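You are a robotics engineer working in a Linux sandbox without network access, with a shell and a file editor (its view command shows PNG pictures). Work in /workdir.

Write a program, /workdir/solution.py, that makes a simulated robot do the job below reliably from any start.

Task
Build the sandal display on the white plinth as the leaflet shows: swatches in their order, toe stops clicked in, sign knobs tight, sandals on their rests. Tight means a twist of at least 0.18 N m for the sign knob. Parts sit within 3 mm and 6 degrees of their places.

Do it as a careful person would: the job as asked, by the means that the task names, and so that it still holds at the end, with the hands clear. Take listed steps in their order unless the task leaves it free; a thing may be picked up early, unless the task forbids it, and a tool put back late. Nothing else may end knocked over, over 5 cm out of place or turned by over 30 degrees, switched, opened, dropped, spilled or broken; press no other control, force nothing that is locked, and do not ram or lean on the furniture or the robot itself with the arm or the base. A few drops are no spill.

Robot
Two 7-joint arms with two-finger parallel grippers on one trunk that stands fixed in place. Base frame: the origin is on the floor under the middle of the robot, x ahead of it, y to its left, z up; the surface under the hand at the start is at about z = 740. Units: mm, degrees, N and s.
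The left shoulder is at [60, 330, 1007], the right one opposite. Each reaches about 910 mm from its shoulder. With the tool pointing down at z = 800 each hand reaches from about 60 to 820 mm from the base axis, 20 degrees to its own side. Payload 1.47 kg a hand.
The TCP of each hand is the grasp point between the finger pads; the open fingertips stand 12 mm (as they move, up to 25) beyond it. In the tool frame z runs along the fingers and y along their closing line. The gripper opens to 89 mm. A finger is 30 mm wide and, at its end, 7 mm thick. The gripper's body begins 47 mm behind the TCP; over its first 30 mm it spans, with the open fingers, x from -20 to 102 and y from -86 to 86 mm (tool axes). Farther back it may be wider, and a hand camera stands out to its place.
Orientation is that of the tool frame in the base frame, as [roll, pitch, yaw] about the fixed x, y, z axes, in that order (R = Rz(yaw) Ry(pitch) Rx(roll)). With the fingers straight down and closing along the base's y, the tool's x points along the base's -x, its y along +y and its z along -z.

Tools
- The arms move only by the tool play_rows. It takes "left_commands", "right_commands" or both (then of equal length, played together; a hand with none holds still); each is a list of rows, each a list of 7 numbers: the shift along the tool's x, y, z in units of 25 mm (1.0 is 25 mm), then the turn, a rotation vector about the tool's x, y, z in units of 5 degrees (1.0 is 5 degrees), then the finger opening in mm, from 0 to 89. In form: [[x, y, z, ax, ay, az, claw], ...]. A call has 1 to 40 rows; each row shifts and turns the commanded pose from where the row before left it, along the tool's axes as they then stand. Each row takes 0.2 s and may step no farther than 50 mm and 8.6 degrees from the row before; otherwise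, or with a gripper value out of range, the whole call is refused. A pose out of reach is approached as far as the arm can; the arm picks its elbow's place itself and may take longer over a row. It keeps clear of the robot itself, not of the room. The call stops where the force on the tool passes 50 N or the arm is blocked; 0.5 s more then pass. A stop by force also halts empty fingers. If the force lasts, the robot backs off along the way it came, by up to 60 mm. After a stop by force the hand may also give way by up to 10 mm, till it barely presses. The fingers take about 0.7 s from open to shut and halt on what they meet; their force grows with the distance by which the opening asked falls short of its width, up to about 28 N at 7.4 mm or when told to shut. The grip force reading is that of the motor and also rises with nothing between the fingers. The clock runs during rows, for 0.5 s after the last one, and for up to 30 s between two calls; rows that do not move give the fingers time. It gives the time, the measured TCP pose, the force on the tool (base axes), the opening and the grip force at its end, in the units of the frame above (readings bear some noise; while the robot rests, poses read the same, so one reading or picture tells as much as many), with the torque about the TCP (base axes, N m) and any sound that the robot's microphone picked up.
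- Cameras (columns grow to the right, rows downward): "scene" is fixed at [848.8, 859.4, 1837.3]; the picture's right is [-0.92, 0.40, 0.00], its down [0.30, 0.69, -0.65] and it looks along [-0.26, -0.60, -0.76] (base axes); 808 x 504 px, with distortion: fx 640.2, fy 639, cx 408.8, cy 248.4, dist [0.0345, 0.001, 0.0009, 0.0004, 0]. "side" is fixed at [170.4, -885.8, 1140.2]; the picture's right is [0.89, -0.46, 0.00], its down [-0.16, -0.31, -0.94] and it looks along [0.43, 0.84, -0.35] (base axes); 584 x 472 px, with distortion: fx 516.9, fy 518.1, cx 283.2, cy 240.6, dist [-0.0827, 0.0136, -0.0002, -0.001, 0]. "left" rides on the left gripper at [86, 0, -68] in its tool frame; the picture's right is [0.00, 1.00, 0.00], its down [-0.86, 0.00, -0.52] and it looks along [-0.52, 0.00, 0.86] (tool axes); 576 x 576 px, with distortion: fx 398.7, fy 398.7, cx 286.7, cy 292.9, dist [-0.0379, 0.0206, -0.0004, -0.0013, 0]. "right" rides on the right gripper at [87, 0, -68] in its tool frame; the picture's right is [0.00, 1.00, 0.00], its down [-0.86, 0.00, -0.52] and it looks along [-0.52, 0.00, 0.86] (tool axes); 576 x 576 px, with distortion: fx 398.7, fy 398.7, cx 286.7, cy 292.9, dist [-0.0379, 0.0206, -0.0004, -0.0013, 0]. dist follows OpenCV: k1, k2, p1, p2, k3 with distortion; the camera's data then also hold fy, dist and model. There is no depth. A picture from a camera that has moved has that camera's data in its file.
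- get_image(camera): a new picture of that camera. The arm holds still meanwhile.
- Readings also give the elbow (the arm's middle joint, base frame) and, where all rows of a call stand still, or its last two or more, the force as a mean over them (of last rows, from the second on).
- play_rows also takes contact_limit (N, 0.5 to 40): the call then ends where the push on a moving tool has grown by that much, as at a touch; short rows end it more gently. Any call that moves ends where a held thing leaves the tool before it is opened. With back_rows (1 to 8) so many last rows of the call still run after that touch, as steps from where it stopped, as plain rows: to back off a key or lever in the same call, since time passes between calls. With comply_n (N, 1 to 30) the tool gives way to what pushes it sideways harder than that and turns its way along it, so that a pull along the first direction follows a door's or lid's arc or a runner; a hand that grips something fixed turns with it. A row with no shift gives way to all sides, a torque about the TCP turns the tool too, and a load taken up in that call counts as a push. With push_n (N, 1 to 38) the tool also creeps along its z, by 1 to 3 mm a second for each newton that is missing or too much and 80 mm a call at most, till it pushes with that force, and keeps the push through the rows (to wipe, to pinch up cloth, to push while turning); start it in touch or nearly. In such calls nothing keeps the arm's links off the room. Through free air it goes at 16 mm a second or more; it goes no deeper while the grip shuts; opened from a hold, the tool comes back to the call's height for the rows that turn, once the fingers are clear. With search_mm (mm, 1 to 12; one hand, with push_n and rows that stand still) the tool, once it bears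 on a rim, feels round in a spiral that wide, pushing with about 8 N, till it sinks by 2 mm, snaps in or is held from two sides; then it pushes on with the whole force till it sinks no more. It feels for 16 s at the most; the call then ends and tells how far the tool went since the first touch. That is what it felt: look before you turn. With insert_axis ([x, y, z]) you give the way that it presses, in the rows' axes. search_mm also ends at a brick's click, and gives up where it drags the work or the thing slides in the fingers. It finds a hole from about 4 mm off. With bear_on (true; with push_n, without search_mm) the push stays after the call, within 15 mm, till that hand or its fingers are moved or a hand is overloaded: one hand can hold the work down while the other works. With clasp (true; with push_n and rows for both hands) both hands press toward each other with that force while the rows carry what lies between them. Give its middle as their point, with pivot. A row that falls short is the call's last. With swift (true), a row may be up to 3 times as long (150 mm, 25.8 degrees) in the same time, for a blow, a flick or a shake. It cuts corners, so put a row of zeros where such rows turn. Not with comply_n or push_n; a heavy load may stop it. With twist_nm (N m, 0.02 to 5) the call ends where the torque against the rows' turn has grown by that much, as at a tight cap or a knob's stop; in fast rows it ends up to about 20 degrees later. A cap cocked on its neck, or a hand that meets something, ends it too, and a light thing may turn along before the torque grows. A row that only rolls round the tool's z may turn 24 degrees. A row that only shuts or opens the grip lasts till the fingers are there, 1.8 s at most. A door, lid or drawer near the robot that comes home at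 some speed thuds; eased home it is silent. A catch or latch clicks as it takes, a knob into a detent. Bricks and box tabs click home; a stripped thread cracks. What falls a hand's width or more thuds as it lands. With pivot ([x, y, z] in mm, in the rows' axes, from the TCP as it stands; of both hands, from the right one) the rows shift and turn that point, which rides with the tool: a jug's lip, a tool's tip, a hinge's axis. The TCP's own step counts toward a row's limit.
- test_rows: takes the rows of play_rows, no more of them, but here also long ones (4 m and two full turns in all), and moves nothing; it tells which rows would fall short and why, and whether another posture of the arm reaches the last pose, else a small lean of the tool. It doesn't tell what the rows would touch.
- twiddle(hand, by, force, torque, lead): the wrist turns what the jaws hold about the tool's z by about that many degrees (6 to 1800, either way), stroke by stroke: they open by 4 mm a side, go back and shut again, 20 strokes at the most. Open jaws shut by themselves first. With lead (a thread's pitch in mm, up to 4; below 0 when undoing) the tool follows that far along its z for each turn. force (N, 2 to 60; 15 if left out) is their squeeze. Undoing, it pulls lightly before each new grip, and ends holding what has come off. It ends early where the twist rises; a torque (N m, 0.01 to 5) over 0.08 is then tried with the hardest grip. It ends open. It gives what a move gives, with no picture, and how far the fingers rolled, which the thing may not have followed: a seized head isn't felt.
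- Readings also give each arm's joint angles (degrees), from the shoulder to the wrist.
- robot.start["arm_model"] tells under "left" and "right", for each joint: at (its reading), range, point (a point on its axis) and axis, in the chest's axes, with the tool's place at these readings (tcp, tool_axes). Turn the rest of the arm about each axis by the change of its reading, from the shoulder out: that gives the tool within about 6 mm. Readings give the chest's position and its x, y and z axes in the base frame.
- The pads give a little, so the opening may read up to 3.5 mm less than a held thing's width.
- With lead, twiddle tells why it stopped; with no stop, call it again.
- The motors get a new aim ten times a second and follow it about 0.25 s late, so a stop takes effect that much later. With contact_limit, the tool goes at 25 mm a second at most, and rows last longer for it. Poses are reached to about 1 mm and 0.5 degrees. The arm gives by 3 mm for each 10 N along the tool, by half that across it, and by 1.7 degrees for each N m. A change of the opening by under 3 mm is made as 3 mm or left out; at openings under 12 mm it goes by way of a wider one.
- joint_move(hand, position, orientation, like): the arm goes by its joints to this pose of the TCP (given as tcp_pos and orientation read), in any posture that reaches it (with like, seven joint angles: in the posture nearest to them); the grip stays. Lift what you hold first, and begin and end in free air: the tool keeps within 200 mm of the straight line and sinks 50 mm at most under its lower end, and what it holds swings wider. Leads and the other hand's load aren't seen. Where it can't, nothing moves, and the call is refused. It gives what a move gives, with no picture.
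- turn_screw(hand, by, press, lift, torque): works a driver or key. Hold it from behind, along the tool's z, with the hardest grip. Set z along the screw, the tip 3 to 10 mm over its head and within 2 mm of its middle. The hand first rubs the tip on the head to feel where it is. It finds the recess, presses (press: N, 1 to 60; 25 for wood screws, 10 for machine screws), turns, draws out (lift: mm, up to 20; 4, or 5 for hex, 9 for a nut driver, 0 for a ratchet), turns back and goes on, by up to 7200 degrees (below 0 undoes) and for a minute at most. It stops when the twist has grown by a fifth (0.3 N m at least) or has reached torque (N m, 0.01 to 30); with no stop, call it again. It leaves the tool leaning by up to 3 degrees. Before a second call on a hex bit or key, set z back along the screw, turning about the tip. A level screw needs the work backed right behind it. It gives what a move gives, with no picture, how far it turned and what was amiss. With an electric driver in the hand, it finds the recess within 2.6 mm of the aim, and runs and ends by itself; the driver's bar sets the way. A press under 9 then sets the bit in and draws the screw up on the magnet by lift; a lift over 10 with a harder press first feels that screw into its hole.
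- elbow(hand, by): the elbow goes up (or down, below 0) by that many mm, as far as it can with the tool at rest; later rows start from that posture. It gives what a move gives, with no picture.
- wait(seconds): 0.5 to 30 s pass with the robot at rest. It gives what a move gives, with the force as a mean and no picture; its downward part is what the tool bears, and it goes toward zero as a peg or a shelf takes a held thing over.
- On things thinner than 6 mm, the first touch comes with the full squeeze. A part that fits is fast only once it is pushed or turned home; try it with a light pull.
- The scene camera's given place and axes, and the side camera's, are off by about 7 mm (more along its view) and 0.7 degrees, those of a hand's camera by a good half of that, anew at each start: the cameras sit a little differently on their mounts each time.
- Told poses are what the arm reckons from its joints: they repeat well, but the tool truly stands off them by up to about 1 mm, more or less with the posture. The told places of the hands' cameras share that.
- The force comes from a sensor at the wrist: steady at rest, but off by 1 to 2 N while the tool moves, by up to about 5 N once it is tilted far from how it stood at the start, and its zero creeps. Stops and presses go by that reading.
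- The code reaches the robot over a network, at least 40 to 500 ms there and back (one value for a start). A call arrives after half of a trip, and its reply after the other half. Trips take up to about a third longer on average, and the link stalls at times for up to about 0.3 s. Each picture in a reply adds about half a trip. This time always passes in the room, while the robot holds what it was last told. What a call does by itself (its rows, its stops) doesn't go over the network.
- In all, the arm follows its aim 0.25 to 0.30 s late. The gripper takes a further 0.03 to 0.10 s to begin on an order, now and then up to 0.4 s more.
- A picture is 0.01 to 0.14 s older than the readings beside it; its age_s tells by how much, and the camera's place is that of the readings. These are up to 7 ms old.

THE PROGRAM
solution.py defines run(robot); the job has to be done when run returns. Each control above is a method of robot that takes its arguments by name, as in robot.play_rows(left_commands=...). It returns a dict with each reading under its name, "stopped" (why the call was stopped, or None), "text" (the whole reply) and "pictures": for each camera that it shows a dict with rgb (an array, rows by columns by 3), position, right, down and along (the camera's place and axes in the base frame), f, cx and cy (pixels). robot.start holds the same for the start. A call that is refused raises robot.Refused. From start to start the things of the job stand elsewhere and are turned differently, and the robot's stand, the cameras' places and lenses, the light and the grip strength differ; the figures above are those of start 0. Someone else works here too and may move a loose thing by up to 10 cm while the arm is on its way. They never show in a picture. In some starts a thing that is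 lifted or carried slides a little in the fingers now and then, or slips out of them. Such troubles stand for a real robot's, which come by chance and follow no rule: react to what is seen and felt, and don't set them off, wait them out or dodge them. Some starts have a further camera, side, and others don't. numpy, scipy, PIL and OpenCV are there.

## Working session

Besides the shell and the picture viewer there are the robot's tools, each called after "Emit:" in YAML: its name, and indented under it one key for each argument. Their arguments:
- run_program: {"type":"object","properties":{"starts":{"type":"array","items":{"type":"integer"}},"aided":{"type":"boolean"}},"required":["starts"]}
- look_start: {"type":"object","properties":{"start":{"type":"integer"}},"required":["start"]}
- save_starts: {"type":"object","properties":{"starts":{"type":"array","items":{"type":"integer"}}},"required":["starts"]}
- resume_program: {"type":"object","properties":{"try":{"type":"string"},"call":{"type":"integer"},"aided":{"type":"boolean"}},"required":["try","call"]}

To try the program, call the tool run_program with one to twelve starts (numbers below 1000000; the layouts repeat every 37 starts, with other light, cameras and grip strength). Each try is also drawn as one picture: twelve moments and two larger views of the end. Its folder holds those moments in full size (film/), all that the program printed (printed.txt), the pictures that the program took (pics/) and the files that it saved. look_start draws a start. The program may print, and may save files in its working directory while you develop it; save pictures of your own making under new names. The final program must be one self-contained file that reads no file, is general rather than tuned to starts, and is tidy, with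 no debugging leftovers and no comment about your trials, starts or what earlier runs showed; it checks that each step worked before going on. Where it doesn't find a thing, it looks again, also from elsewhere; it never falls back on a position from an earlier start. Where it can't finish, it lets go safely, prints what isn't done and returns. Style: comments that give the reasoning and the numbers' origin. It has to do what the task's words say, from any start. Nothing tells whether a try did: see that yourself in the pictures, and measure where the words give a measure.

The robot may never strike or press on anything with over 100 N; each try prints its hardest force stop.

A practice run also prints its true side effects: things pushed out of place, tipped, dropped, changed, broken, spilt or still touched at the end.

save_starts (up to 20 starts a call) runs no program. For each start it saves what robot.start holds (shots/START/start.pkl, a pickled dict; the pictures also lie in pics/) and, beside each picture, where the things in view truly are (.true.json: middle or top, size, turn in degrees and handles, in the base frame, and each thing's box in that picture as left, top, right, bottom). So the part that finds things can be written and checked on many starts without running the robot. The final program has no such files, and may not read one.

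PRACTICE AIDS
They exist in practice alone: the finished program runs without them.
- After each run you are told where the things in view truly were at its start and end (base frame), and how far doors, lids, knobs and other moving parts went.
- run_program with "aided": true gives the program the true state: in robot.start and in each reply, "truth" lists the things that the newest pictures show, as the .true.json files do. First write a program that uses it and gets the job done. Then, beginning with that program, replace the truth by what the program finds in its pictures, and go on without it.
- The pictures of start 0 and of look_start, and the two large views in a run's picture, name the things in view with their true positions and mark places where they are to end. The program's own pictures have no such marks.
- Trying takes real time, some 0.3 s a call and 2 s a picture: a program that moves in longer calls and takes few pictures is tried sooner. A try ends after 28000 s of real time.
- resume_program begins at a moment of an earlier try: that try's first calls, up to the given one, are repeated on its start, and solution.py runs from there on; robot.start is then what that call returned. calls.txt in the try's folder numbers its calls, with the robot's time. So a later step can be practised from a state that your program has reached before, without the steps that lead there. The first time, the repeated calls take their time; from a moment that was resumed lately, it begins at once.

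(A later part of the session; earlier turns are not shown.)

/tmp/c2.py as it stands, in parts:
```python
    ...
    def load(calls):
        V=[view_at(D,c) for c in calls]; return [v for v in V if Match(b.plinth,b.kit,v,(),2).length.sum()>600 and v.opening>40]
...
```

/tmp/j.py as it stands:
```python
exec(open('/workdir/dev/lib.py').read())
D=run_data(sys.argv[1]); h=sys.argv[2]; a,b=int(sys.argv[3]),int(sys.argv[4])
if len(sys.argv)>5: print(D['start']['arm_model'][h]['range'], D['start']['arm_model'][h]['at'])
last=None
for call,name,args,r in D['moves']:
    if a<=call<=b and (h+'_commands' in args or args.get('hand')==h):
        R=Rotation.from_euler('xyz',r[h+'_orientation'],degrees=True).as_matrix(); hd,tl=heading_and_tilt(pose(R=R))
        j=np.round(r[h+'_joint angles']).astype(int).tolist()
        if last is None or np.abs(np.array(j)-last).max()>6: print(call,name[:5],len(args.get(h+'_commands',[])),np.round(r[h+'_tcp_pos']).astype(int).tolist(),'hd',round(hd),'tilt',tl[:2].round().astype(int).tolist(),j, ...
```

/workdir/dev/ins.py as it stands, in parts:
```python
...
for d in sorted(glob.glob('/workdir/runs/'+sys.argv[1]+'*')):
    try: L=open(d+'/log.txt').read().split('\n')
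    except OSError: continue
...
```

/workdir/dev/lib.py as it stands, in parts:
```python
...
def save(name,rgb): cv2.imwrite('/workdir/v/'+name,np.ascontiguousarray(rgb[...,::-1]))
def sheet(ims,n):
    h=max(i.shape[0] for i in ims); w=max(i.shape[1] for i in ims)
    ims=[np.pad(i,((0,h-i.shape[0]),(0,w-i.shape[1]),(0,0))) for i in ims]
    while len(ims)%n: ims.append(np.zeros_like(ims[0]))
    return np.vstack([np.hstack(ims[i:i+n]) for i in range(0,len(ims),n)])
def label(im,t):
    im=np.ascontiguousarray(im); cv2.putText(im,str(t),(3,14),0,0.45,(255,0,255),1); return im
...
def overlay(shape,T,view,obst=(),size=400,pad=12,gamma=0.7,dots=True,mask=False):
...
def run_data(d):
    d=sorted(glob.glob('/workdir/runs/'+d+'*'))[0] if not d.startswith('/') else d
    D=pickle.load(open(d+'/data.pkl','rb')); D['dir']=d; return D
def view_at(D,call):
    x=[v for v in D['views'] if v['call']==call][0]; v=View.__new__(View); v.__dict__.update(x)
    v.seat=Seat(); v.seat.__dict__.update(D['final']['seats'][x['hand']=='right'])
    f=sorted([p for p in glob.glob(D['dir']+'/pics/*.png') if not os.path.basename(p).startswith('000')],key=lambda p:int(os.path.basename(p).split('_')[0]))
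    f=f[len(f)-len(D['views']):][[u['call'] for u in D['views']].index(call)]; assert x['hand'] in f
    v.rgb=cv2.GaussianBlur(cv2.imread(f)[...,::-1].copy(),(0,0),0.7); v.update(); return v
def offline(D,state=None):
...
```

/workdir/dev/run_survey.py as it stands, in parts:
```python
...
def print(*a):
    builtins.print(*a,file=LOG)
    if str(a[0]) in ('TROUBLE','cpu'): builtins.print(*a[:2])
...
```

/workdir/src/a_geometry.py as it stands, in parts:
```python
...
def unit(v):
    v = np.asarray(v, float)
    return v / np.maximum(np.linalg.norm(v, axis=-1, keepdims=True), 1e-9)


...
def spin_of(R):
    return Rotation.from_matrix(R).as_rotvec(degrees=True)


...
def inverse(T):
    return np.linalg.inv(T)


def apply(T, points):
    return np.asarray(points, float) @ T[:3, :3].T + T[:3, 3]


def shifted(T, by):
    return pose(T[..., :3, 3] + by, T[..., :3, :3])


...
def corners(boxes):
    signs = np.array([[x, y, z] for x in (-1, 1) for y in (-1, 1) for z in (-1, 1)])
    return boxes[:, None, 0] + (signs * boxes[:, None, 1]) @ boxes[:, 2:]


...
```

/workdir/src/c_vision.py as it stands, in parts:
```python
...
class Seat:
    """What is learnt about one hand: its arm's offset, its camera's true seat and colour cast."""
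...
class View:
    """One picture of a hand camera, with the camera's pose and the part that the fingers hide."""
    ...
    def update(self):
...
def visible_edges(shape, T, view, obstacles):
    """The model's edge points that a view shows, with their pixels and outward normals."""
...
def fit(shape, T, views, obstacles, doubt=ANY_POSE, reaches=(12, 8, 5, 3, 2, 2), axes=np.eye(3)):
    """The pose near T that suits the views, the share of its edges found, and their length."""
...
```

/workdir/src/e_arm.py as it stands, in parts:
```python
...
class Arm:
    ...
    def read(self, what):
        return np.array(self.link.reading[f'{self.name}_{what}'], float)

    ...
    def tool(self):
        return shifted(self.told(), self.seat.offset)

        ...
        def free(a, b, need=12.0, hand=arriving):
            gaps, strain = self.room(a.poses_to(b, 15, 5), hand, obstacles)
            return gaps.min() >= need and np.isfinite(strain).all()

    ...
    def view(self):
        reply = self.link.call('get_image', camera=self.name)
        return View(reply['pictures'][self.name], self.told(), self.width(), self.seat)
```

```bash
cd /workdir; python /tmp/j.py 030_start229 right 320 460 x; python /tmp/j.py 030_start254 right 120 240; python /tmp/j.py 030_start255 right 0 1100 | awk 'NR%3==0' | head -50
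```

```text
[[-175.0, 175.0], [-116.0, 118.0], [-175.0, 175.0], [-3.0, 181.0], [-175.0, 175.0], [-95.0, 178.0], [-175.0, 175.0]] [100.43, -25.33, -67.76, 119.17, -24.58, 72.54, -137.46]
323 play_ 14 [666, -245, 1094] hd 89 tilt [40, 0] [8, 30, -24, 65, 51, 96, -102] [250, -324, 1236]
324 play_ 8 [666, -245, 818] hd 89 tilt [40, 0] [12, 43, -22, 88, 60, 71, -126] [294, -302, 1188]
327 play_ 13 [668, -172, 832] hd 89 tilt [-20, 0] [49, 53, -43, 76, 15, 68, -78] [256, -161, 1153]
328 elbow 0 [667, -171, 831] hd 89 tilt [-20, 0] [33, 46, -18, 75, -6, 67, -67] [275, -209, 1174]
332 play_ 12 [667, -195, 832] hd 148 tilt [-1, -1] [12, 37, 1, 88, -2, 55, -134] [273, -283, 1209]
340 play_ 22 [372, 168, 818] hd 150 tilt [0, 0] [46, 33, 14, 99, -10, 50, -86] [191, -177, 1226]
353 play_ 16 [391, -451, 837] hd 61 tilt [17, -10] [4, -10, -33, 152, 23, 39, -108] [51, -359, 1303]
356 play_ 13 [439, -435, 831] hd -6 tilt [2, 20] [8, 13, -23, 124, 2, 64, -10] [175, -334, 1282]
359 play_ 12 [415, -467, 832] hd -71 tilt [19, 7] [2, 7, -31, 132, 20, 58, 29] [143, -354, 1292]
364 play_ 6 [401, -457, 817] hd -89 tilt [19, -2] [3, 1, -31, 143, 25, 46, 41] [111, -355, 1299]
367 play_ 9 [400, -442, 774] hd -90 tilt [19, -1] [3, 8, -28, 145, 34, 41, 36] [148, -350, 1291]
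372 play_ 15 [470, -237, 878] hd -45 tilt [9, -36] [33, -12, -14, 165, 26, -12, 36] [59, -346, 1304]
373 play_ 12 [414, -60, 878] hd 0 tilt [0, -70] [54, 33, 16, 146, 69, -77, -6] [167, -160, 1227]
374 play_ 4 [414, -61, 803] hd 0 tilt [0, -70] [56, 48, 12, 141, 64, -81, 4] [191, -114, 1163]
377 play_ 2 [412, -61, 796] hd 0 tilt [0, -73] [63, 52, 6, 139, 66, -81, 8] [174, -94, 1148]
382 play_ 4 [368, -60, 805] hd 0 tilt [0, -72] [74, 49, 4, 143, 74, -79, 12] [128, -83, 1159]
388 play_ 13 [402, -60, 826] hd -46 tilt [0, -36] [53, 18, 12, 138, 98, -36, 3] [135, -211, 1270]
390 play_ 12 [434, -60, 848] hd -91 tilt [0, -1] [18, 36, 27, 91, 161, -57, -38] [253, -242, 1216]
397 play_ 4 [364, -69, 816] hd -90 tilt [0, 0] [17, 30, 33, 109, 158, -48, -29] [228, -250, 1239]
408 play_ 15 [309, -590, 1097] hd -166 tilt [0, 0] [-108, 30, 94, 89, 149, -93, -28] [65, -484, 1261]
409 elbow 0 [309, -590, 1098] hd -166 tilt [0, 0] [-103, 17, 74, 87, 164, -88, -44] [86, -438, 1283]
434 play_ 16 [360, -47, 874] hd -80 tilt [-20, -3] [-114, -36, 160, 89, 176, -69, -50] [163, -142, 1213]
450 play_ 7 [338, -26, 862] hd -58 tilt [-34, -21] [-99, -45, 159, 87, 160, -73, -49] [118, -93, 1178]
453 play_ 17 [309, -590, 1098] hd -152 tilt [0, 0] [-107, 35, 99, 90, 145, -95, -38] [61, -500, 1251]
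454 elbow 0 [310, -590, 1098] hd -152 tilt [0, 0] [-102, 16, 72, 87, 165, -87, -59] [88, -434, 1284]
153 play_ 16 [755, -184, 1096] hd -23 tilt [-16, -37] [12, 25, 8, 77, -37, 53, 58] [225, -286, 1251]
154 play_ 8 [755, -184, 814] hd -23 tilt [-16, -37] [19, 43, -6, 92, -58, 24, 89] [286, -257, 1186]
157 play_ 11 [768, -204, 820] hd -82 tilt [0, -25] [4, 44, 8, 87, -21, 26, 107] [301, -307, 1180]
158 play_ 10 [781, -221, 826] hd -133 tilt [15, -14] [-3, 51, 14, 71, 4, 43, 134] [320, -333, 1151]
162 play_ 12 [782, -212, 824] hd -63 tilt [7, -16] [-6, 52, 22, 73, -18, 42, 80] [321, -338, 1150]
163 play_ 10 [784, -204, 822] hd 0 tilt [0, -19] [-6, 53, 26, 73, -34, 43, 29] [323, -337, 1146]
165 play_ 9 [798, -204, 779] hd 0 tilt [0, -18] [-4, 60, 24, 66, -34, 42, 28] [339, -329, 1110]
171 play_ 17 [531, -54, 830] hd 60 tilt [39, -23] [-33, 36, 48, 136, -47, -14, -8] [252, -406, 1222]
172 elbow 0 [530, -54, 830] hd 60 tilt [39, -23] [-19, 32, 30, 128, -78, -20, 26] [254, -367, 1230]
173 play_ 3 [531, -54, 810] hd 60 tilt [39, -23] [-13, 34, 25, 130, -68, -24, 16] [263, -355, 1224]
181 play_ 4 [513, -83, 830] hd 60 tilt [39, -23] [-20, 29, 28, 133, -78, -25, 24] [239, -371, 1241]
184 play_ 16 [314, -591, 1098] hd -15 tilt [0, 0] [-20, 9, -31, 86, -175, -86, 144] [137, -386, 1289]
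214 play_ 13 [668, -360, 982] hd 34 tilt [22, -33] [-14, 34, -6, 74, -136, -53, 107] [262, -386, 1219]
225 play_ 7 [490, -351, 1066] hd 34 tilt [0, 0] [9, 23, -18, 72, -173, -86, 138] [220, -321, 1258]
240 play_ 7 [668, -361, 982] hd 33 tilt [22, -33] [-13, 34, -8, 75, -135, -53, 106] [261, -383, 1220]
41 elbow 0 [584, -94, 991] hd -116 tilt [-9, 4] [-136, -29, 156, 75, 4, 85, 137] [208, -218, 1240]
50 play_ 17 [625, -141, 976] hd 104 tilt [44, 11] [-151, -35, 142, 82, 62, 93, -121] [252, -260, 1223]
57 play_ 3 [524, -57, 798] hd 151 tilt [0, 0] [-114, -33, 140, 111, 28, 46, -139] [167, -167, 1231]
62 elbow 0 [453, -276, 960] hd 96 tilt [15, -17] [-157, 27, 160, 149, 7, 39, -97] [-15, -382, 1290]
67 play_ 9 [634, -296, 1021] hd 48 tilt [0, 0] [-145, -25, 138, 82, 17, 80, -55] [210, -267, 1256]
76 play_ 12 [704, -234, 1038] hd 106 tilt [8, -26] [-138, -19, 140, 96, 24, 45, -112] [181, -267, 1272]
83 play_ 22 [588, -534, 890] hd 102 tilt [20, 4] [-173, -43, 130, 82, 44, 87, -151] [287, -343, 1199]
90 play_ 13 [592, -540, 846] hd -74 tilt [19, 6] [-171, -52, 124, 80, 52, 89, 22] [314, -333, 1163]
103 elbow 0 [649, 67, 859] hd 0 tilt [0, -10] [-132, -51, 158, 64, 13, 59, 30] [246, -149, 1153]
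117 elbow 0 [683, -601, 915] hd 41 tilt [26, -30] [-51, 39, 24, 83, 30, 53, -91] [216, -490, 1203]
122 play_ 15 [763, -520, 972] hd -157 tilt [8, -18] [-9, 45, -18, 58, 29, 66, 127] [296, -384, 1180]
135 play_ 22 [613, 67, 818] hd -15 tilt [-4, -15] [40, 44, -2, 81, -15, 47, 64] [245, -175, 1180]
154 play_ 13 [793, -317, 821] hd -64 tilt [7, -18] [-2, 49, 2, 75, 10, 38, 57] [316, -336, 1158]
162 play_ 19 [466, 1, 816] hd 15 tilt [6, -21] [30, 16, 8, 132, -41, 16, 60] [168, -259, 1275]
219 play_ 17 [477, -376, 879] hd 22 tilt [-28, -12] [4, -6, 0, 144, -46, 41, 17] [81, -328, 1304]
226 play_ 4 [737, -458, 831] hd 41 tilt [1, 0] [-13, 54, 4, 58, -3, 68, -50] [323, -386, 1135]
244 play_ 16 [693, -543, 846] hd -41 tilt [22, -19] [-8, 45, -27, 81, 54, 63, -14] [294, -386, 1183]
250 play_ 4 [725, -508, 831] hd -4 tilt [0, 0] [2, 57, -32, 59, 28, 70, -23] [332, -351, 1127]
272 play_ 14 [421, -445, 834] hd -79 tilt [-39, -8] [19, -4, -21, 152, -67, 45, 132] [92, -338, 1303]
282 play_ 9 [428, -496, 787] hd -122 tilt [-1, -2] [20, 9, -43, 144, 12, 28, 90] [150, -335, 1291]
301 elbow 0 [309, -590, 1098] hd -158 tilt [0, 0] [-17, -25, -22, 117, -9, 86, 121] [-21, -326, 1293]
366 play_ 21 [308, -590, 1098] hd -162 tilt [0, 0] [2, -30, -36, 117, -17, 88, 133] [-47, -364, 1283]
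392 play_ 8 [586, -381, 845] hd 0 tilt [0, -4] [34, 23, -42, 116, 22, 45, -21] [205, -275, 1261]
412 elbow 0 [310, -590, 1099] hd -69 tilt [0, 0] [-19, -24, -21, 117, -9, 86, 31] [-18, -323, 1294]
439 play_ 6 [679, -8, 921] hd 87 tilt [35, -1] [14, 39, 7, 77, 35, 55, -87] [277, -269, 1202]
467 play_ 9 [559, -466, 803] hd 30 tilt [0, 0] [-4, 22, -12, 117, 7, 41, -50] [219, -351, 1258]
518 play_ 4 [468, -105, 901] hd -1 tilt [0, -1] [20, 4, 9, 125, -1, 51, 31] [123, -299, 1296]
532 play_ 12 [573, -30, 1042] hd -50 tilt [-23, -20] [31, 23, 14, 80, -36, 82, 100] [190, -236, 1258]
539 play_ 16 [310, -591, 1098] hd 65 tilt [0, 0] [-39, -23, -6, 118, -2, 85, -109] [7, -293, 1298]
576 play_ 9 [657, -466, 883] hd 0 tilt [0, -30] [-30, 19, 18, 120, 9, 12, -23] [192, -389, 1267]
828 play_ 11 [461, -414, 815] hd -49 tilt [-30, -26] [-72, -1, 66, 152, -96, 25, 132] [110, -330, 1300]
836 play_ 14 [474, -455, 828] hd 20 tilt [3, -17] [-66, 0, 49, 148, 25, 18, -60] [111, -346, 1300]
859 play_ 7 [728, -185, 1038] hd 61 tilt [9, -5] [-10, 52, 52, 42, -32, 90, -38] [313, -332, 1164]
866 play_ 5 [733, -177, 995] hd 61 tilt [9, -5] [-13, 51, 51, 52, -32, 82, -37] [312, -346, 1164]
878 play_ 13 [730, -170, 993] hd -35 tilt [-6, -8] [1, 46, 31, 52, -31, 82, 61] [302, -298, 1178]
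888 play_ 5 [732, -177, 993] hd 61 tilt [9, -5] [-14, 52, 54, 53, -33, 82, -36] [312, -351, 1164]
899 play_ 13 [731, -171, 993] hd -35 tilt [-6, -8] [1, 46, 31, 52, -31, 82, 61] [302, -298, 1177]
909 play_ 5 [733, -177, 993] hd 61 tilt [8, -5] [-13, 51, 51, 52, -32, 82, -36] [312, -345, 1165]
921 play_ 13 [731, -171, 992] hd -35 tilt [-6, -8] [1, 46, 31, 52, -30, 81, 60] [301, -299, 1178]
929 play_ 5 [733, -178, 991] hd 61 tilt [8, -4] [-12, 52, 52, 50, -32, 83, -37] [315, -343, 1159]
941 play_ 13 [731, -170, 991] hd -35 tilt [-6, -8] [1, 46, 30, 52, -30, 82, 60] [302, -298, 1177]
951 play_ 5 [733, -177, 991] hd 61 tilt [9, -5] [-14, 52, 52, 52, -32, 82, -37] [313, -348, 1163]
960 play_ 13 [732, -170, 990] hd -35 tilt [-6, -8] [2, 46, 30, 52, -30, 81, 61] [302, -298, 1177]
969 play_ 5 [733, -176, 990] hd 61 tilt [9, -5] [-14, 52, 53, 53, -33, 82, -36] [313, -349, 1163]
978 play_ 13 [732, -170, 990] hd -35 tilt [-6, -8] [2, 47, 30, 51, -30, 82, 61] [304, -295, 1174]
986 play_ 6 [732, -177, 990] hd 61 tilt [9, -5] [-14, 51, 52, 54, -32, 81, -36] [311, -351, 1166]
999 play_ 13 [731, -171, 989] hd -35 tilt [-5, -8] [1, 46, 31, 53, -30, 81, 60] [302, -301, 1178]
1009 play_ 6 [733, -176, 989] hd 61 tilt [9, -5] [-13, 52, 51, 52, -32, 82, -37] [313, -346, 1162]
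1017 play_ 4 [731, -173, 988] hd -12 tilt [-2, -10] [-5, 44, 36, 59, -30, 76, 38] [295, -320, 1189]
1025 play_ 15 [310, -591, 1101] hd -84 tilt [0, 0] [-53, -22, 6, 117, 2, 85, 35] [26, -276, 1298]
```

```bash
cd /workdir; grep -H "in hand" runs/028_*/log.txt runs/029_*/log.txt runs/030_*/log.txt | grep SLID | sed 's/runs\///; s/\/log.txt//' | cut -c1-250; echo; cat > /tmp/held.py <<'E'
exec(open('/workdir/dev/lib.py').read())
n=0
for d in sorted(glob.glob('/workdir/runs/02[6-9]_*')+glob.glob('/workdir/runs/030_*')):
    try: D=run_data(d)
    except Exception as e: continue
    H=[v for v in D['views'] if v.get('held')]
    print(d[-12:],len(H),end='; ')
E
python /tmp/held.py
```

```text
030_start223: 734 1261 in hand right sign pole SLID 0.42 7.2 0.58 704 [-2.4  0.4  7. ] -3.9 {err [-1.2  0.7 -1. ] tilt 70/71 yaw 82/84} {err [-0.6  2.2 -8.2] tilt 74/71 yaw 82/84}
030_start226: 439  704 in hand right toe stop SLID 0.44 0.8 0.63 112 [-1.7 -0.   1.5] -6.1  
030_start229: 375  558 in hand ticket holder SLID 0.49 3.3 0.65 719 [-2.6  0.   2.7] -2.5 {err [-0.8  1.5  1.3] tilt 0/3 yaw 0/88} {err [ 0.9  1.5 -2. ] tilt 3/3 yaw 0/88}
030_start245: 820 1206 in hand sign SLID 0.49 -6.6 0.81 653 [ 2.3  0.1 -8.2] 9.1 {err [-0.9 -2.5 -8.1] tilt 1/9 yaw -180/-90} {err [-1.2  2.8 -1.5] tilt 9/9 yaw -180/-90}
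030_start255: 582  906 in hand right sign pole SLID 0.31 3.1 0.67 251 [-3.2  0.9  1.7] 0.9 {err [ 0.2 -0.4 -0.5] tilt 0/1 yaw -0/90} {err [-1.7 -1.3 -3.6] tilt 1/1 yaw -0/90}

026_start148 2; 026_start151 2; 026_start156 4; 026_start164 1; 026_start167 6; 027_start191 30; 027_start196 15; 027_start199 24; 027_start200 29; 027_start202 21; 027_start206 15; 027_start215 16; 027_start216 19; 027_start220 1; 029_start196 11; 030_start223 29; 030_start224 22; 030_start226 15; 030_start229 18; 030_start235 14; 030_start245 32; 030_start254 5; 030_start255 22; 030_start257 1; grep: runs/028_*/log.txt: No such file or directory
```

```bash
cd /workdir; cat > dev/held.py <<'E'
"collect the in-hand views of earlier runs"
exec(open('/workdir/dev/lib.py').read())
out=[]
for d in sorted(glob.glob('/workdir/runs/02[6-9]_*')+glob.glob('/workdir/runs/03*')):
    try: D=run_data(d)
    except Exception as e: continue
    for x in D['views']:
        if x.get('held'):
            try: v=view_at(D,x['call'])
            except Exception as e: print('skip',d,e); continue
            out.append((d[-12:],x['call'],x['held'][0],x['held'][1],dict(v.__dict__,seat=dict(v.seat.__dict__),maps={})))
pickle.dump(out,open('/tmp/held.pkl','wb')); print(len(out))
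E
python dev/held.py
cat > /tmp/held2.py <<'E'
exec(open('/workdir/dev/lib.py').read())
H=pickle.load(open('/tmp/held.pkl','rb')); b=offline(run_data('030_start223')); P={p.name:p for p in b.parts}
def terr(part,T,truth):
    key=part.name.split()[-1]; c=corners(part.shape.boxes).reshape(-1,3); p=apply(T,(c.min(0)+c.max(0))/2)
    near=[t for t in truth or [] if key in t['name']]
    if not near: return np.full(3,np.nan)
    e=p-min(near,key=lambda t:np.linalg.norm(p-t['centre']))['centre']
    return e if np.linalg.norm(e)<30 else np.full(3,np.nan)
def judge(part,held,view):
    before=view.tool@held; y=view.tool[:3,1]
    down=unit(-Z+y*y[2]); axes=np.c_[np.cross(y,down),y,down]
    (_,firm,_),(free,share,length)=(fit(part.shape,before,[view],(),doubt,reaches,axes) for doubt,reaches in (
        ((0.3,0.3,0.3,0.3,0.4,0.3),(6,4,3,2,2)),((0.3,0.3,4,0.3,3,0.3),(24,16,10,5,3,2,2))))
    pts=part.shape.points[visible_edges(part.shape,free,view,())[0]]
    a,c=apply(before,pts),apply(free,pts)
    app=np.sqrt(np.mean(np.sum(np.cross(c-a,unit(a-view.eye))**2,1))) if len(pts) else 0
    return firm,share,length,app,axes.T@(apply(free,part.shape.middle)-apply(before,part.shape.middle)),y@spin_of(free[:3,:3]@before[:3,:3].T),before,free
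rows=[]
for run,call,name,held,d in H:
    v=View.__new__(View); v.__dict__.update(d); s=Seat(); s.__dict__.update(d['seat']); v.seat=s; v.maps={}
    part=P[name]; r=judge(part,held,v)
    h2=inverse(v.tool)@shifted(v.tool@held,Z*3); r2=judge(part,h2,v)
    rows.append((run,call,name,r[:6],r2[:6],terr(part,r[6],v.truth),terr(part,r[7],v.truth)))
pickle.dump(rows,open('/tmp/held_rows.pkl','wb'))
E
time python /tmp/held2.py
cat > /tmp/held3.py <<'E'
import pickle,numpy as np
np.set_printoptions(suppress=True,precision=1,linewidth=200)
R=pickle.load(open('/tmp/held_rows.pkl','rb'))
for kind in 'swatch holder ticket post rest stop pole sign knob sandal'.split():
    S=[r for r in R if r[2].split()[-1]==kind]
    f=lambda k,i: np.percentile([r[k][i] if i!=4 else r[k][4][2] for r in S],[0,10,50,90,100])
    print(kind,len(S),'| share',(f(3,1)*100).round(),'app',f(3,3),'down',f(3,4),'|| slid3: share',(f(4,1)*100).round(),'app',f(4,3),'down',f(4,4))
for r in R:
    if r[3][3]>1.2: print(r[0][2:],r[1],r[2],'firm %.2f share %.2f len %d app %.1f'%r[3][:4],r[3][4],'sw %.1f'%r[3][5],r[5],r[6])
E
python /tmp/held3.py
```

```text
skip /workdir/runs/029_start196 
skip /workdir/runs/029_start196 
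skip /workdir/runs/029_start196 
skip /workdir/runs/029_start196 
skip /workdir/runs/029_start196 
skip /workdir/runs/029_start196 
348
swatch 123 | share [ 0. 50. 72. 81. 87.] app [0.1 0.3 0.7 1.3 4. ] down [-6.5 -1.1 -0.1  0.9  4.8] || slid3: share [ 0. 50. 72. 81. 87.] app [0.1 1.4 2.1 2.9 6.5] down [-5.   1.8  2.9  3.8  7.8]
holder 21 | share [48. 59. 65. 74. 80.] app [0.3 0.4 0.7 1.2 1.4] down [-1.1 -0.7 -0.1  1.3  4.4] || slid3: share [48. 59. 66. 72. 80.] app [1.1 1.3 1.9 2.7 3.1] down [1.2 1.9 2.6 4.3 7.1]
ticket 21 | share [ 1.  7. 69. 78. 79.] app [0.1 0.1 1.  4.5 5.4] down [-8.8 -4.1 -0.2  3.7  9.1] || slid3: share [ 1.  5. 68. 78. 79.] app [0.  0.1 1.4 3.5 5.3] down [-6.  -1.4  0.9  6.4  9.5]
post 28 | share [53. 60. 67. 72. 78.] app [0.3 0.4 0.6 1.2 1.9] down [-3.3 -1.7  0.2  2.9  9.1] || slid3: share [53. 61. 69. 73. 78.] app [0.3 0.5 1.8 3.4 3.8] down [-1.4  0.7  2.8  5.4  7.1]
rest 30 | share [54. 60. 70. 79. 81.] app [0.2 0.5 1.  1.8 1.9] down [-1.5 -1.3 -0.4  0.5  0.9] || slid3: share [54. 60. 69. 79. 81.] app [1.3 1.5 1.8 2.3 4. ] down [1.5 1.6 2.6 3.4 3.8]
stop 38 | share [25. 33. 42. 53. 69.] app [0.4 0.5 1.  1.6 3.7] down [-4.9 -2.5 -1.6  0.4  1.2] || slid3: share [30. 36. 42. 49. 70.] app [0.1 0.3 0.7 1.7 3.3] down [-2.   0.1  1.   2.2  4. ]
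pole 27 | share [19. 42. 56. 76. 85.] app [0.5 0.6 1.  1.8 3.5] down [-6.1 -3.2 -0.7  3.9  9.8] || slid3: share [30. 37. 56. 74. 84.] app [0.4 0.7 1.1 3.4 4.5] down [-4.6 -1.4  1.1  5.4 12.4]
sign 22 | share [ 0.  0. 40. 92. 94.] app [ 0.   0.   0.6  4.5 12.1] down [-7.9 -1.4  0.   2.3 13.8] || slid3: share [ 0.  0. 31. 92. 94.] app [ 0.   0.   0.8  3.8 14.1] down [-5.3 -0.3  0.7  5.2 16.3]
knob 21 | share [19. 40. 54. 65. 67.] app [0.3 0.3 0.6 1.1 1.7] down [-1.7 -0.8  0.2  0.8  1.5] || slid3: share [19. 40. 53. 65. 67.] app [1.1 1.2 2.  2.7 2.9] down [1.2 2.2 3.1 3.7 4.5]
sandal 17 | share [19. 22. 30. 45. 56.] app [1.  2.5 4.4 5.5 5.6] down [-5.2  1.7  6.3  8.   9.4] || slid3: share [19. 22. 29. 45. 55.] app [3.  3.9 5.7 6.8 7.1] down [-2.4  4.7  8.8 10.1 12.1]
6_start148 286 left sandal firm 0.14 share 0.45 len 857 app 4.4 [-0.   0.3  4. ] sw -5.7 [ 0.2  0.3 -0.5] [-0.2  0.  -4.5]
6_start151 218 right toe stop firm 0.32 share 0.44 len 104 app 1.5 [ 0.  -0.1 -2.3] sw 0.1 [nan nan nan] [nan nan nan]
6_start156 179 right sign pole firm 0.19 share 0.19 len 706 app 1.8 [-0.   0.9 -1.1] sw 1.2 [ 1.3  8.  15.8] [ 0.4  8.1 16.9]
6_start156 262 ticket firm 0.40 share 0.49 len 159 app 5.4 [ 0.1 -0.6  9.1] sw 0.8 [ 0.  -0.8 22.3] [-0.2 -1.  13.1]
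6_start156 270 ticket firm 0.55 share 0.64 len 152 app 4.5 [ 0.1 -1.5  7.2] sw 1.1 [-0.3 -0.3 18.6] [ 0.6 -0.5 11.3]
6_start156 278 ticket firm 0.46 share 0.51 len 146 app 2.0 [ 0.  -0.2  3.7] sw 0.7 [ 0.1 -2.5 18.2] [ 0.  -2.6 14.5]
6_start167 188 right sign pole firm 0.50 share 0.55 len 247 app 1.5 [-0.2 -0.4 -4. ] sw 1.0 [ 4.7 -1.2 13.3] [ 4.5 -0.8 17.3]
6_start167 260 left toe stop firm 0.36 share 0.46 len 97 app 1.4 [ 0.   0.  -2.1] sw -0.2 [nan nan nan] [nan nan nan]
6_start167 354 left sandal firm 0.26 share 0.56 len 572 app 2.9 [-0.3  0.1 -5.2] sw -10.7 [2.7 1.3 2.8] [1.6 1.3 8. ]
7_start191 438 left shoe rest firm 0.65 share 0.65 len 1103 app 1.6 [ 0.6  0.5 -1.2] sw -1.1 [0.5 1.2 0.6] [1.  0.7 1.8]
7_start191 462 right shoe rest firm 0.57 share 0.60 len 1203 app 1.5 [-0.2 -0.6 -0.9] sw -1.2 [ 0.7 -0.6  0.4] [ 0.5 -0.1  1.4]
7_start191 467 right shoe rest firm 0.56 share 0.58 len 1197 app 1.7 [-0.  -0.6 -1.4] sw -1.2 [ 0.4 -0.8  0.6] [ 0.3 -0.2  1.9]
7_start191 475 right shoe rest firm 0.51 share 0.54 len 1196 app 1.8 [-0.3 -0.6 -1.3] sw -1.1 [ 0.2 -1.5  0.2] [-0.1 -1.   1.5]
7_start191 582 right toe stop firm 0.14 share 0.35 len 93 app 1.4 [-0.1 -0.1 -0.3] sw -9.0 [nan nan nan] [nan nan nan]
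7_start191 604 right toe stop firm 0.27 share 0.40 len 105 app 1.5 [-0.  -0.3 -2.5] sw 1.1 [nan nan nan] [nan nan nan]
7_start191 1187 left sandal firm 0.21 share 0.25 len 922 app 4.1 [0.  0.3 5.9] sw -2.8 [-0.   1.4 -0.3] [-0.2  1.2 -6.3]
7_start191 1217 right sandal firm 0.26 share 0.45 len 867 app 5.4 [-0.  -0.8  6.3] sw -4.4 [-0.3 -2.1 -0.9] [-0.7 -1.3 -7.3]
7_start196 138 red swatch firm 0.71 share 0.74 len 208 app 1.3 [-0.3  1.3  0.2] sw -2.6 [1.  0.4 0.4] [-0.1 -0.3  0.1]
7_start196 276 ticket firm 0.65 share 0.76 len 105 app 2.2 [-0.1 -0.6 -4.2] sw -0.9 [-0.3 -1.5 -1.2] [ 0.4 -1.4  2.9]
7_start196 347 left shoe rest firm 0.68 share 0.71 len 1015 app 1.3 [ 0.1 -0.6 -1.1] sw -1.0 [ 0.8 -0.4  0.5] [0.9 0.1 1.6]
7_start196 370 right shoe rest firm 0.27 share 0.61 len 1072 app 1.9 [-0.   0.7 -1.2] sw -1.1 [1.8 1.1 0.3] [1.8 0.4 1.5]
7_start196 393 left toe stop firm 0.31 share 0.49 len 89 app 1.2 [-0.   0.1 -1.2] sw -4.7 [nan nan nan] [nan nan nan]
7_start196 466 right toe stop firm 0.27 share 0.32 len 106 app 1.5 [ 0.   0.2 -2.4] sw 0.4 [nan nan nan] [nan nan nan]
7_start199 274 ticket firm 0.64 share 0.70 len 114 app 1.5 [-0.   0.1 -2.8] sw -0.2 [-0.9 -1.  -0.4] [-0.9 -1.   2.4]
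7_start199 339 left shoe rest firm 0.67 share 0.67 len 978 app 1.2 [ 0.2  0.1 -1.3] sw -0.8 [1.1 0.6 1.2] [1.3 0.5 2.5]
7_start199 378 left toe stop firm 0.32 share 0.41 len 102 app 1.2 [ 0.   0.3 -2. ] sw 0.1 [nan nan nan] [nan nan nan]
7_start199 942 left sandal firm 0.18 share 0.19 len 900 app 4.3 [-0.1  0.4  7.6] sw -0.9 [-0.2  1.   0.1] [-0.3  0.9 -7.6]
7_start199 976 right sandal firm 0.11 share 0.20 len 1680 app 2.0 [0.1 0.1 2.8] sw -0.8 [ 1.6 -0.7 -1.5] [ 1.6 -0.6 -4.2]
7_start200 203 black swatch firm 0.41 share 0.58 len 192 app 1.9 [-0.4  0.4 -1.7] sw -9.7 [ 1.1 -1.1 -1.4] [ 0.5 -1.1  0.3]
7_start200 321 long post firm 0.53 share 0.66 len 213 app 1.9 [0.4 0.7 9.1] sw 2.7 [ 0.2 -0.6 -0.8] [-0.4 -0.9 -9.9]
7_start200 434 right toe stop firm 0.40 share 0.37 len 109 app 1.3 [ 0. -0. -2.] sw 0.2 [nan nan nan] [nan nan nan]
7_start200 459 right toe stop firm 0.22 share 0.44 len 109 app 1.8 [ 0.  -0.1 -3. ] sw 0.2 [nan nan nan] [nan nan nan]
7_start200 536 right sign pole firm 0.55 share 0.52 len 355 app 1.4 [ 0.1 -0.1  5.1] sw 0.3 [-0.1 -0.2 -1.3] [-0.1 -0.1 -6.4]
7_start200 1195 left sandal firm 0.12 share 0.27 len 898 app 4.4 [0.1 0.1 6.8] sw -4.1 [-1.5  1.4 -0.7] [-1.7  1.5 -7.6]
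7_start200 1220 right sandal firm 0.10 share 0.30 len 950 app 4.2 [ 0.1 -0.1  6.2] sw -2.9 [-0.5 -1.3 -0.5] [-0.6 -1.2 -6.7]
7_start202 252 red swatch firm 0.19 share 0.84 len 231 app 4.0 [ 0.1 -0.1  4.8] sw -0.1 [-0.7 -0.7  4.2] [-0.7 -0.9 -0.6]
7_start202 464 left shoe rest firm 0.66 share 0.63 len 1171 app 1.3 [ 0.4 -0.5 -0.8] sw -1.3 [-0.3 -0.4  0.7] [0.1 0.  1.5]
7_start202 487 right shoe rest firm 0.69 share 0.65 len 1064 app 1.4 [ 0.9  0.6 -1. ] sw -0.9 [0.8 1.3 0.4] [1.7 0.7 1.3]
7_start202 510 left toe stop firm 0.36 share 0.47 len 100 app 1.6 [ 0.1 -0.1 -2.7] sw 1.1 [nan nan nan] [nan nan nan]
7_start202 570 right toe stop firm 0.28 share 0.33 len 98 app 1.4 [-0.   0.2 -2.1] sw -0.6 [nan nan nan] [nan nan nan]
7_start202 652 right sign pole firm 0.27 share 0.38 len 325 app 1.6 [ 0.1 -0.3  2.4] sw 1.5 [-0.9  1.  -1.6] [-0.8  1.3 -4. ]
7_start206 311 ticket firm 0.57 share 0.69 len 112 app 2.3 [-0.   0.7 -4.1] sw -0.0 [ 0.9 -2.  -0.8] [ 0.2 -2.   3.3]
7_start215 98 blue swatch firm 0.15 share 0.67 len 185 app 2.2 [0.1 0.4 4.3] sw 0.9 [-0.3  0.7  3.4] [ 0.   0.5 -0.9]
7_start215 207 yellow swatch firm 0.42 share 0.60 len 185 app 1.6 [-0.   0.8  2.5] sw 0.5 [1.1 1.6 2.7] [1.1 0.8 0.2]
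7_start215 502 right toe stop firm 0.21 share 0.52 len 93 app 2.0 [ 0.   0.2 -3.3] sw -0.3 [nan nan nan] [nan nan nan]
7_start215 580 left sign pole firm 0.51 share 0.60 len 571 app 3.1 [-0.1 -0.1 -6.1] sw 3.2 [0.7 0.  0.5] [0.6 0.1 6.6]
7_start216 98 blue swatch firm 0.80 share 0.81 len 221 app 1.4 [-0.  -1.4 -0.2] sw -0.4 [-0.1  0.7 -0.5] [-0.8 -0.6 -0.3]
7_start216 403 ticket holder firm 0.67 share 0.80 len 684 app 1.2 [ 0.1 -0.   2.8] sw -1.0 [ 1.4 -1.   1.6] [ 1.5 -1.  -1.2]
7_start216 428 ticket holder firm 0.58 share 0.59 len 515 app 1.4 [-0.1  0.6 -1.1] sw 2.5 [ 0.2 -0.3  0.5] [-0.4 -0.2  1.7]
7_start216 447 ticket firm 0.46 share 0.63 len 97 app 4.8 [-0.1  0.2 -8.8] sw -1.5 [ 0.4 -4.3 -0.7] [ 0.5 -4.2  8. ]
7_start216 612 right toe stop firm 0.03 share 0.69 len 84 app 3.7 [-0.1 -0.2 -4.9] sw -8.6 [nan nan nan] [nan nan nan]
7_start220 119 blue swatch firm 0.19 share 0.79 len 230 app 3.1 [-0.1  0.7  3.8] sw -0.1 [ 0.2 -2.3  4.8] [-0.5 -2.1  1. ]
9_start196 308 black swatch firm 0.01 share 0.04 len 206 app 3.7 [-0.  -0.  -6.5] sw 0.0 [-0.1  0.1 -1. ] [-0.1  0.1  5.6]
9_start196 334 yellow swatch firm 0.01 share 0.01 len 180 app 2.9 [-0.  -0.  -3.6] sw -0.2 [ 0.5  0.5 -1.1] [0.5 0.5 2.5]
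0_start223 325 ticket firm 0.68 share 0.70 len 124 app 1.4 [-0.  -1.1 -0.6] sw -0.7 [-2.1 -0.7 -0.6] [-1.  -0.7 -0. ]
0_start223 417 long post firm 0.50 share 0.53 len 521 app 1.2 [ 0.  -0.5  1.1] sw 1.3 [-1.6  1.  -0.3] [-1.1  1.  -1.3]
0_start223 708 right sign pole firm 0.42 share 0.45 len 113 app 1.4 [-0.   0.1 -2.4] sw -1.4 [-1.2  1.5  7.1] [-1.3  1.5  9.5]
0_start223 734 right sign pole firm 0.42 share 0.70 len 682 app 3.5 [-0.   0.5  9.8] sw -3.4 [-1.2  0.7 -1. ] [ -0.7   0.6 -10.9]
0_start223 754 right sign pole firm 0.69 share 0.85 len 716 app 1.2 [-0.1  0.9  4.3] sw -1.1 [-1.   0.  -4.2] [-0.1  0.1 -8.4]
0_start223 771 right sign pole firm 0.56 share 0.64 len 680 app 1.8 [-0.   0.7  3.7] sw -0.8 [-1.1  1.4 -1.1] [-0.4  1.5 -4.9]
0_start223 798 right sign pole firm 0.62 share 0.67 len 696 app 1.3 [ 0.  -0.6  0.7] sw 0.9 [-0.8 -0.9  0.7] [-1.4 -0.8  0. ]
0_start223 1194 left sandal firm 0.12 share 0.30 len 825 app 4.2 [0.1 0.1 6.2] sw -4.0 [-0.3 -0.4  0. ] [-0.4 -0.3 -6.3]
0_start223 1222 right sandal firm 0.20 share 0.34 len 700 app 4.6 [ 0.1 -0.4  6.5] sw -4.6 [-0.4 -0.2 -0.5] [-0.7  0.1 -7.2]
0_start224 362 left shoe rest firm 0.69 share 0.74 len 1113 app 1.9 [0.3 0.5 0.6] sw 1.5 [0.7 0.7 1.4] [1.  0.2 0.9]
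0_start224 401 left toe stop firm 0.34 share 0.41 len 112 app 1.2 [ 0.  -0.1 -1.9] sw -0.6 [nan nan nan] [nan nan nan]
0_start224 547 right sign pole firm 0.65 share 0.71 len 593 app 1.3 [-0.   0.9  0.7] sw 0.6 [-0.1  1.7 -0.6] [-1.   1.7 -1.3]
0_start224 620 left sign knob firm 0.08 share 0.19 len 229 app 1.7 [-0.   0.1 -1.7] sw 2.4 [nan nan nan] [nan nan nan]
0_start224 847 left sandal firm 0.11 share 0.28 len 997 app 5.6 [0.1 0.3 8.5] sw -3.0 [-0.1  0.5 -0.6] [-0.3  0.5 -9.3]
0_start224 878 right sandal firm 0.09 share 0.40 len 763 app 5.6 [ 0.1 -0.6  9.4] sw -3.6 [ 0.7 -1.1 -1. ] [  0.5  -0.7 -10.5]
0_start226 311 short post firm 0.61 share 0.65 len 391 app 1.3 [ 0.  -0.5  1.3] sw 2.9 [0.1 0.5 0.2] [-0.3  0.5 -1.1]
0_start235 215 red swatch firm 0.77 share 0.77 len 209 app 1.2 [-0.3  1.2 -0.2] sw -2.9 [0.9 0.3 2.3] [ 0.1 -0.5  2.4]
0_start235 311 red swatch firm 0.67 share 0.79 len 203 app 1.3 [-0.3  1.2  0.7] sw -4.0 [-0.2  0.1  2.6] [ 0.2 -1.1  1.9]
0_start235 357 red swatch firm 0.61 share 0.81 len 203 app 1.2 [-0.2  0.8  1.7] sw -1.8 [ 0.2 -0.2  3.2] [ 0.4 -0.9  1.5]
0_start235 363 red swatch firm 0.70 share 0.79 len 214 app 1.5 [0.1 0.9 1.7] sw 1.2 [-0.2 -0.7  3.7] [ 0.3 -1.4  2. ]
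0_start245 617 sign firm 0.03 share 0.18 len 852 app 12.1 [-0.  -0.4 13.8] sw -3.7 [nan nan nan] [nan nan nan]
0_start245 811 sign firm 0.36 share 0.63 len 774 app 8.5 [-0.   0.8 12.8] sw 2.4 [ 0.9 -1.  15.7] [ 0.2 -0.9  2.8]
0_start245 820 sign firm 0.52 share 0.76 len 719 app 4.8 [ 0.   0.  -7.9] sw 6.9 [-0.9 -2.5 -8.1] [-1.1 -2.5 -0.3]
0_start245 1304 sign firm 0.69 share 0.73 len 721 app 1.8 [0.  0.2 2.4] sw 1.6 [-1.1  7.1  2.4] [-1.3  7.1  0. ]
0_start245 1812 left sandal firm 0.17 share 0.30 len 929 app 3.8 [0.2 0.5 4.6] sw -3.6 [-0.4  1.6  1.5] [-0.5  1.2 -3.2]
0_start245 1848 right sandal firm 0.10 share 0.23 len 939 app 4.6 [-0.  -0.3  6.5] sw -3.4 [-0.7 -1.  -1.2] [-1.  -0.8 -7.8]
0_start254 174 red swatch firm 0.68 share 0.76 len 182 app 1.5 [-0.3  1.3 -1.5] sw 3.2 [-0.1  1.2  0.4] [0.8 0.2 1.9]
0_start255 261 yellow swatch firm 0.62 share 0.65 len 189 app 1.4 [-0.2  0.8 -1.8] sw -3.1 [ 2.2 -0.5 -0. ] [ 1.8 -1.2  1.8]
0_start255 400 right shoe rest firm 0.50 share 0.55 len 1149 app 1.5 [ 0.4  0.6 -1.2] sw -0.6 [ 0.8  0.8 -0. ] [1.1 0.1 1.2]
0_start255 582 right sign pole firm 0.32 share 0.76 len 239 app 1.4 [-0.3  1.3 -3.2] sw 0.3 [ 0.2 -0.4 -0.5] [-0.1 -1.7  2.7]
0_start255 1044 left sandal firm 0.13 share 0.34 len 873 app 4.5 [0.1 0.3 6.8] sw -3.8 [ 0.3 -0.3 -0.1] [ 0.1 -0.4 -7. ]
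0_start255 1073 right sandal firm 0.14 share 0.37 len 940 app 4.9 [0.1 0.1 7.4] sw -3.3 [ 0.3 -1.  -1.7] [ 0.2 -1.1 -9.2]
real	0m13.583s
user	0m12.379s
sys	0m1.397s
```

```bash
cd /workdir; grep -n "def stop_shape" -A12 src/b_models.py; grep -n "STOP_HEIGHT\|TOE_HOLE" src/b_models.py; cat > /tmp/held4.py <<'E'
exec(open('/tmp/held2.py').read().split('rows=[]')[0])
ims=[]
for run,call,name,held,d in H:
    if 'stop' not in name or run[:3] not in('027','030'): continue
    v=View.__new__(View); v.__dict__.update(d); s=Seat(); s.__dict__.update(d['seat']); v.seat=s; v.maps={}
    part=P[name]; r=judge(part,held,v)
    ims.append(label(overlay(part.shape,r[6],v,size=230,pad=25),'%s %d d%.1f'%(run[-3:],call,r[4][2])))
save('s.png',sheet(ims[:30],6))
E
python /tmp/held4.py
```

```text
194:def stop_shape():
195-    """The origin is at the shoulder, which comes to lie on the rest; the pin points down.
196-
197-    Brass mirrors what is near it, so its edges are matched without regard to colour."""
198-    profile = [(6.4, 0), (6.4, 19.5), (5.9, 20.9), (5, 21.8), (3.9, STOP_HEIGHT)]
199-    return Shape([turned_solid(profile, None), turned_solid([(2.2, -8.5), (2.9, -6), (2.9, 0)], None)],
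200-                 np.vstack([drum(6.4, (0, STOP_HEIGHT)), box((-3, 3), (-3, 3), (-8.5, 0))]), spacing=1.5)
201-
202-
203-def sign_shape():
204-    holes = [Mark(ring(3.5, 56, (0, side * POLE_Y), 12)) for side in (1, -1)]
205-    holes += [Mark(ring(3.5, 0, (0, side * POLE_Y), 12)[::-1]) for side in (1, -1)]
206-    return Shape([block(7, 132, (0, 56), 'teal')] + holes, box((-7, 7), (-132, 132), (0, 56)), spacing=5)
169:TOE_HOLE = np.array([-127.0, 0.0, rest_top(-127.0)])
184:              Mark(on_top(oblong(5, 5, 0))), Mark(on_top(ring(3.1, 0, TOE_HOLE, 12)))]
186:             box((-140, -112), (-27, 27), (TOE_HOLE[2] - 8, TOE_HOLE[2])), box((-15.5, 15.5), (-15.5, 15.5), (0, 20))]
190:STOP_HEIGHT = 22.0
198:    profile = [(6.4, 0), (6.4, 19.5), (5.9, 20.9), (5, 21.8), (3.9, STOP_HEIGHT)]
200:                 np.vstack([drum(6.4, (0, STOP_HEIGHT)), box((-3, 3), (-3, 3), (-8.5, 0))]), spacing=1.5)
```

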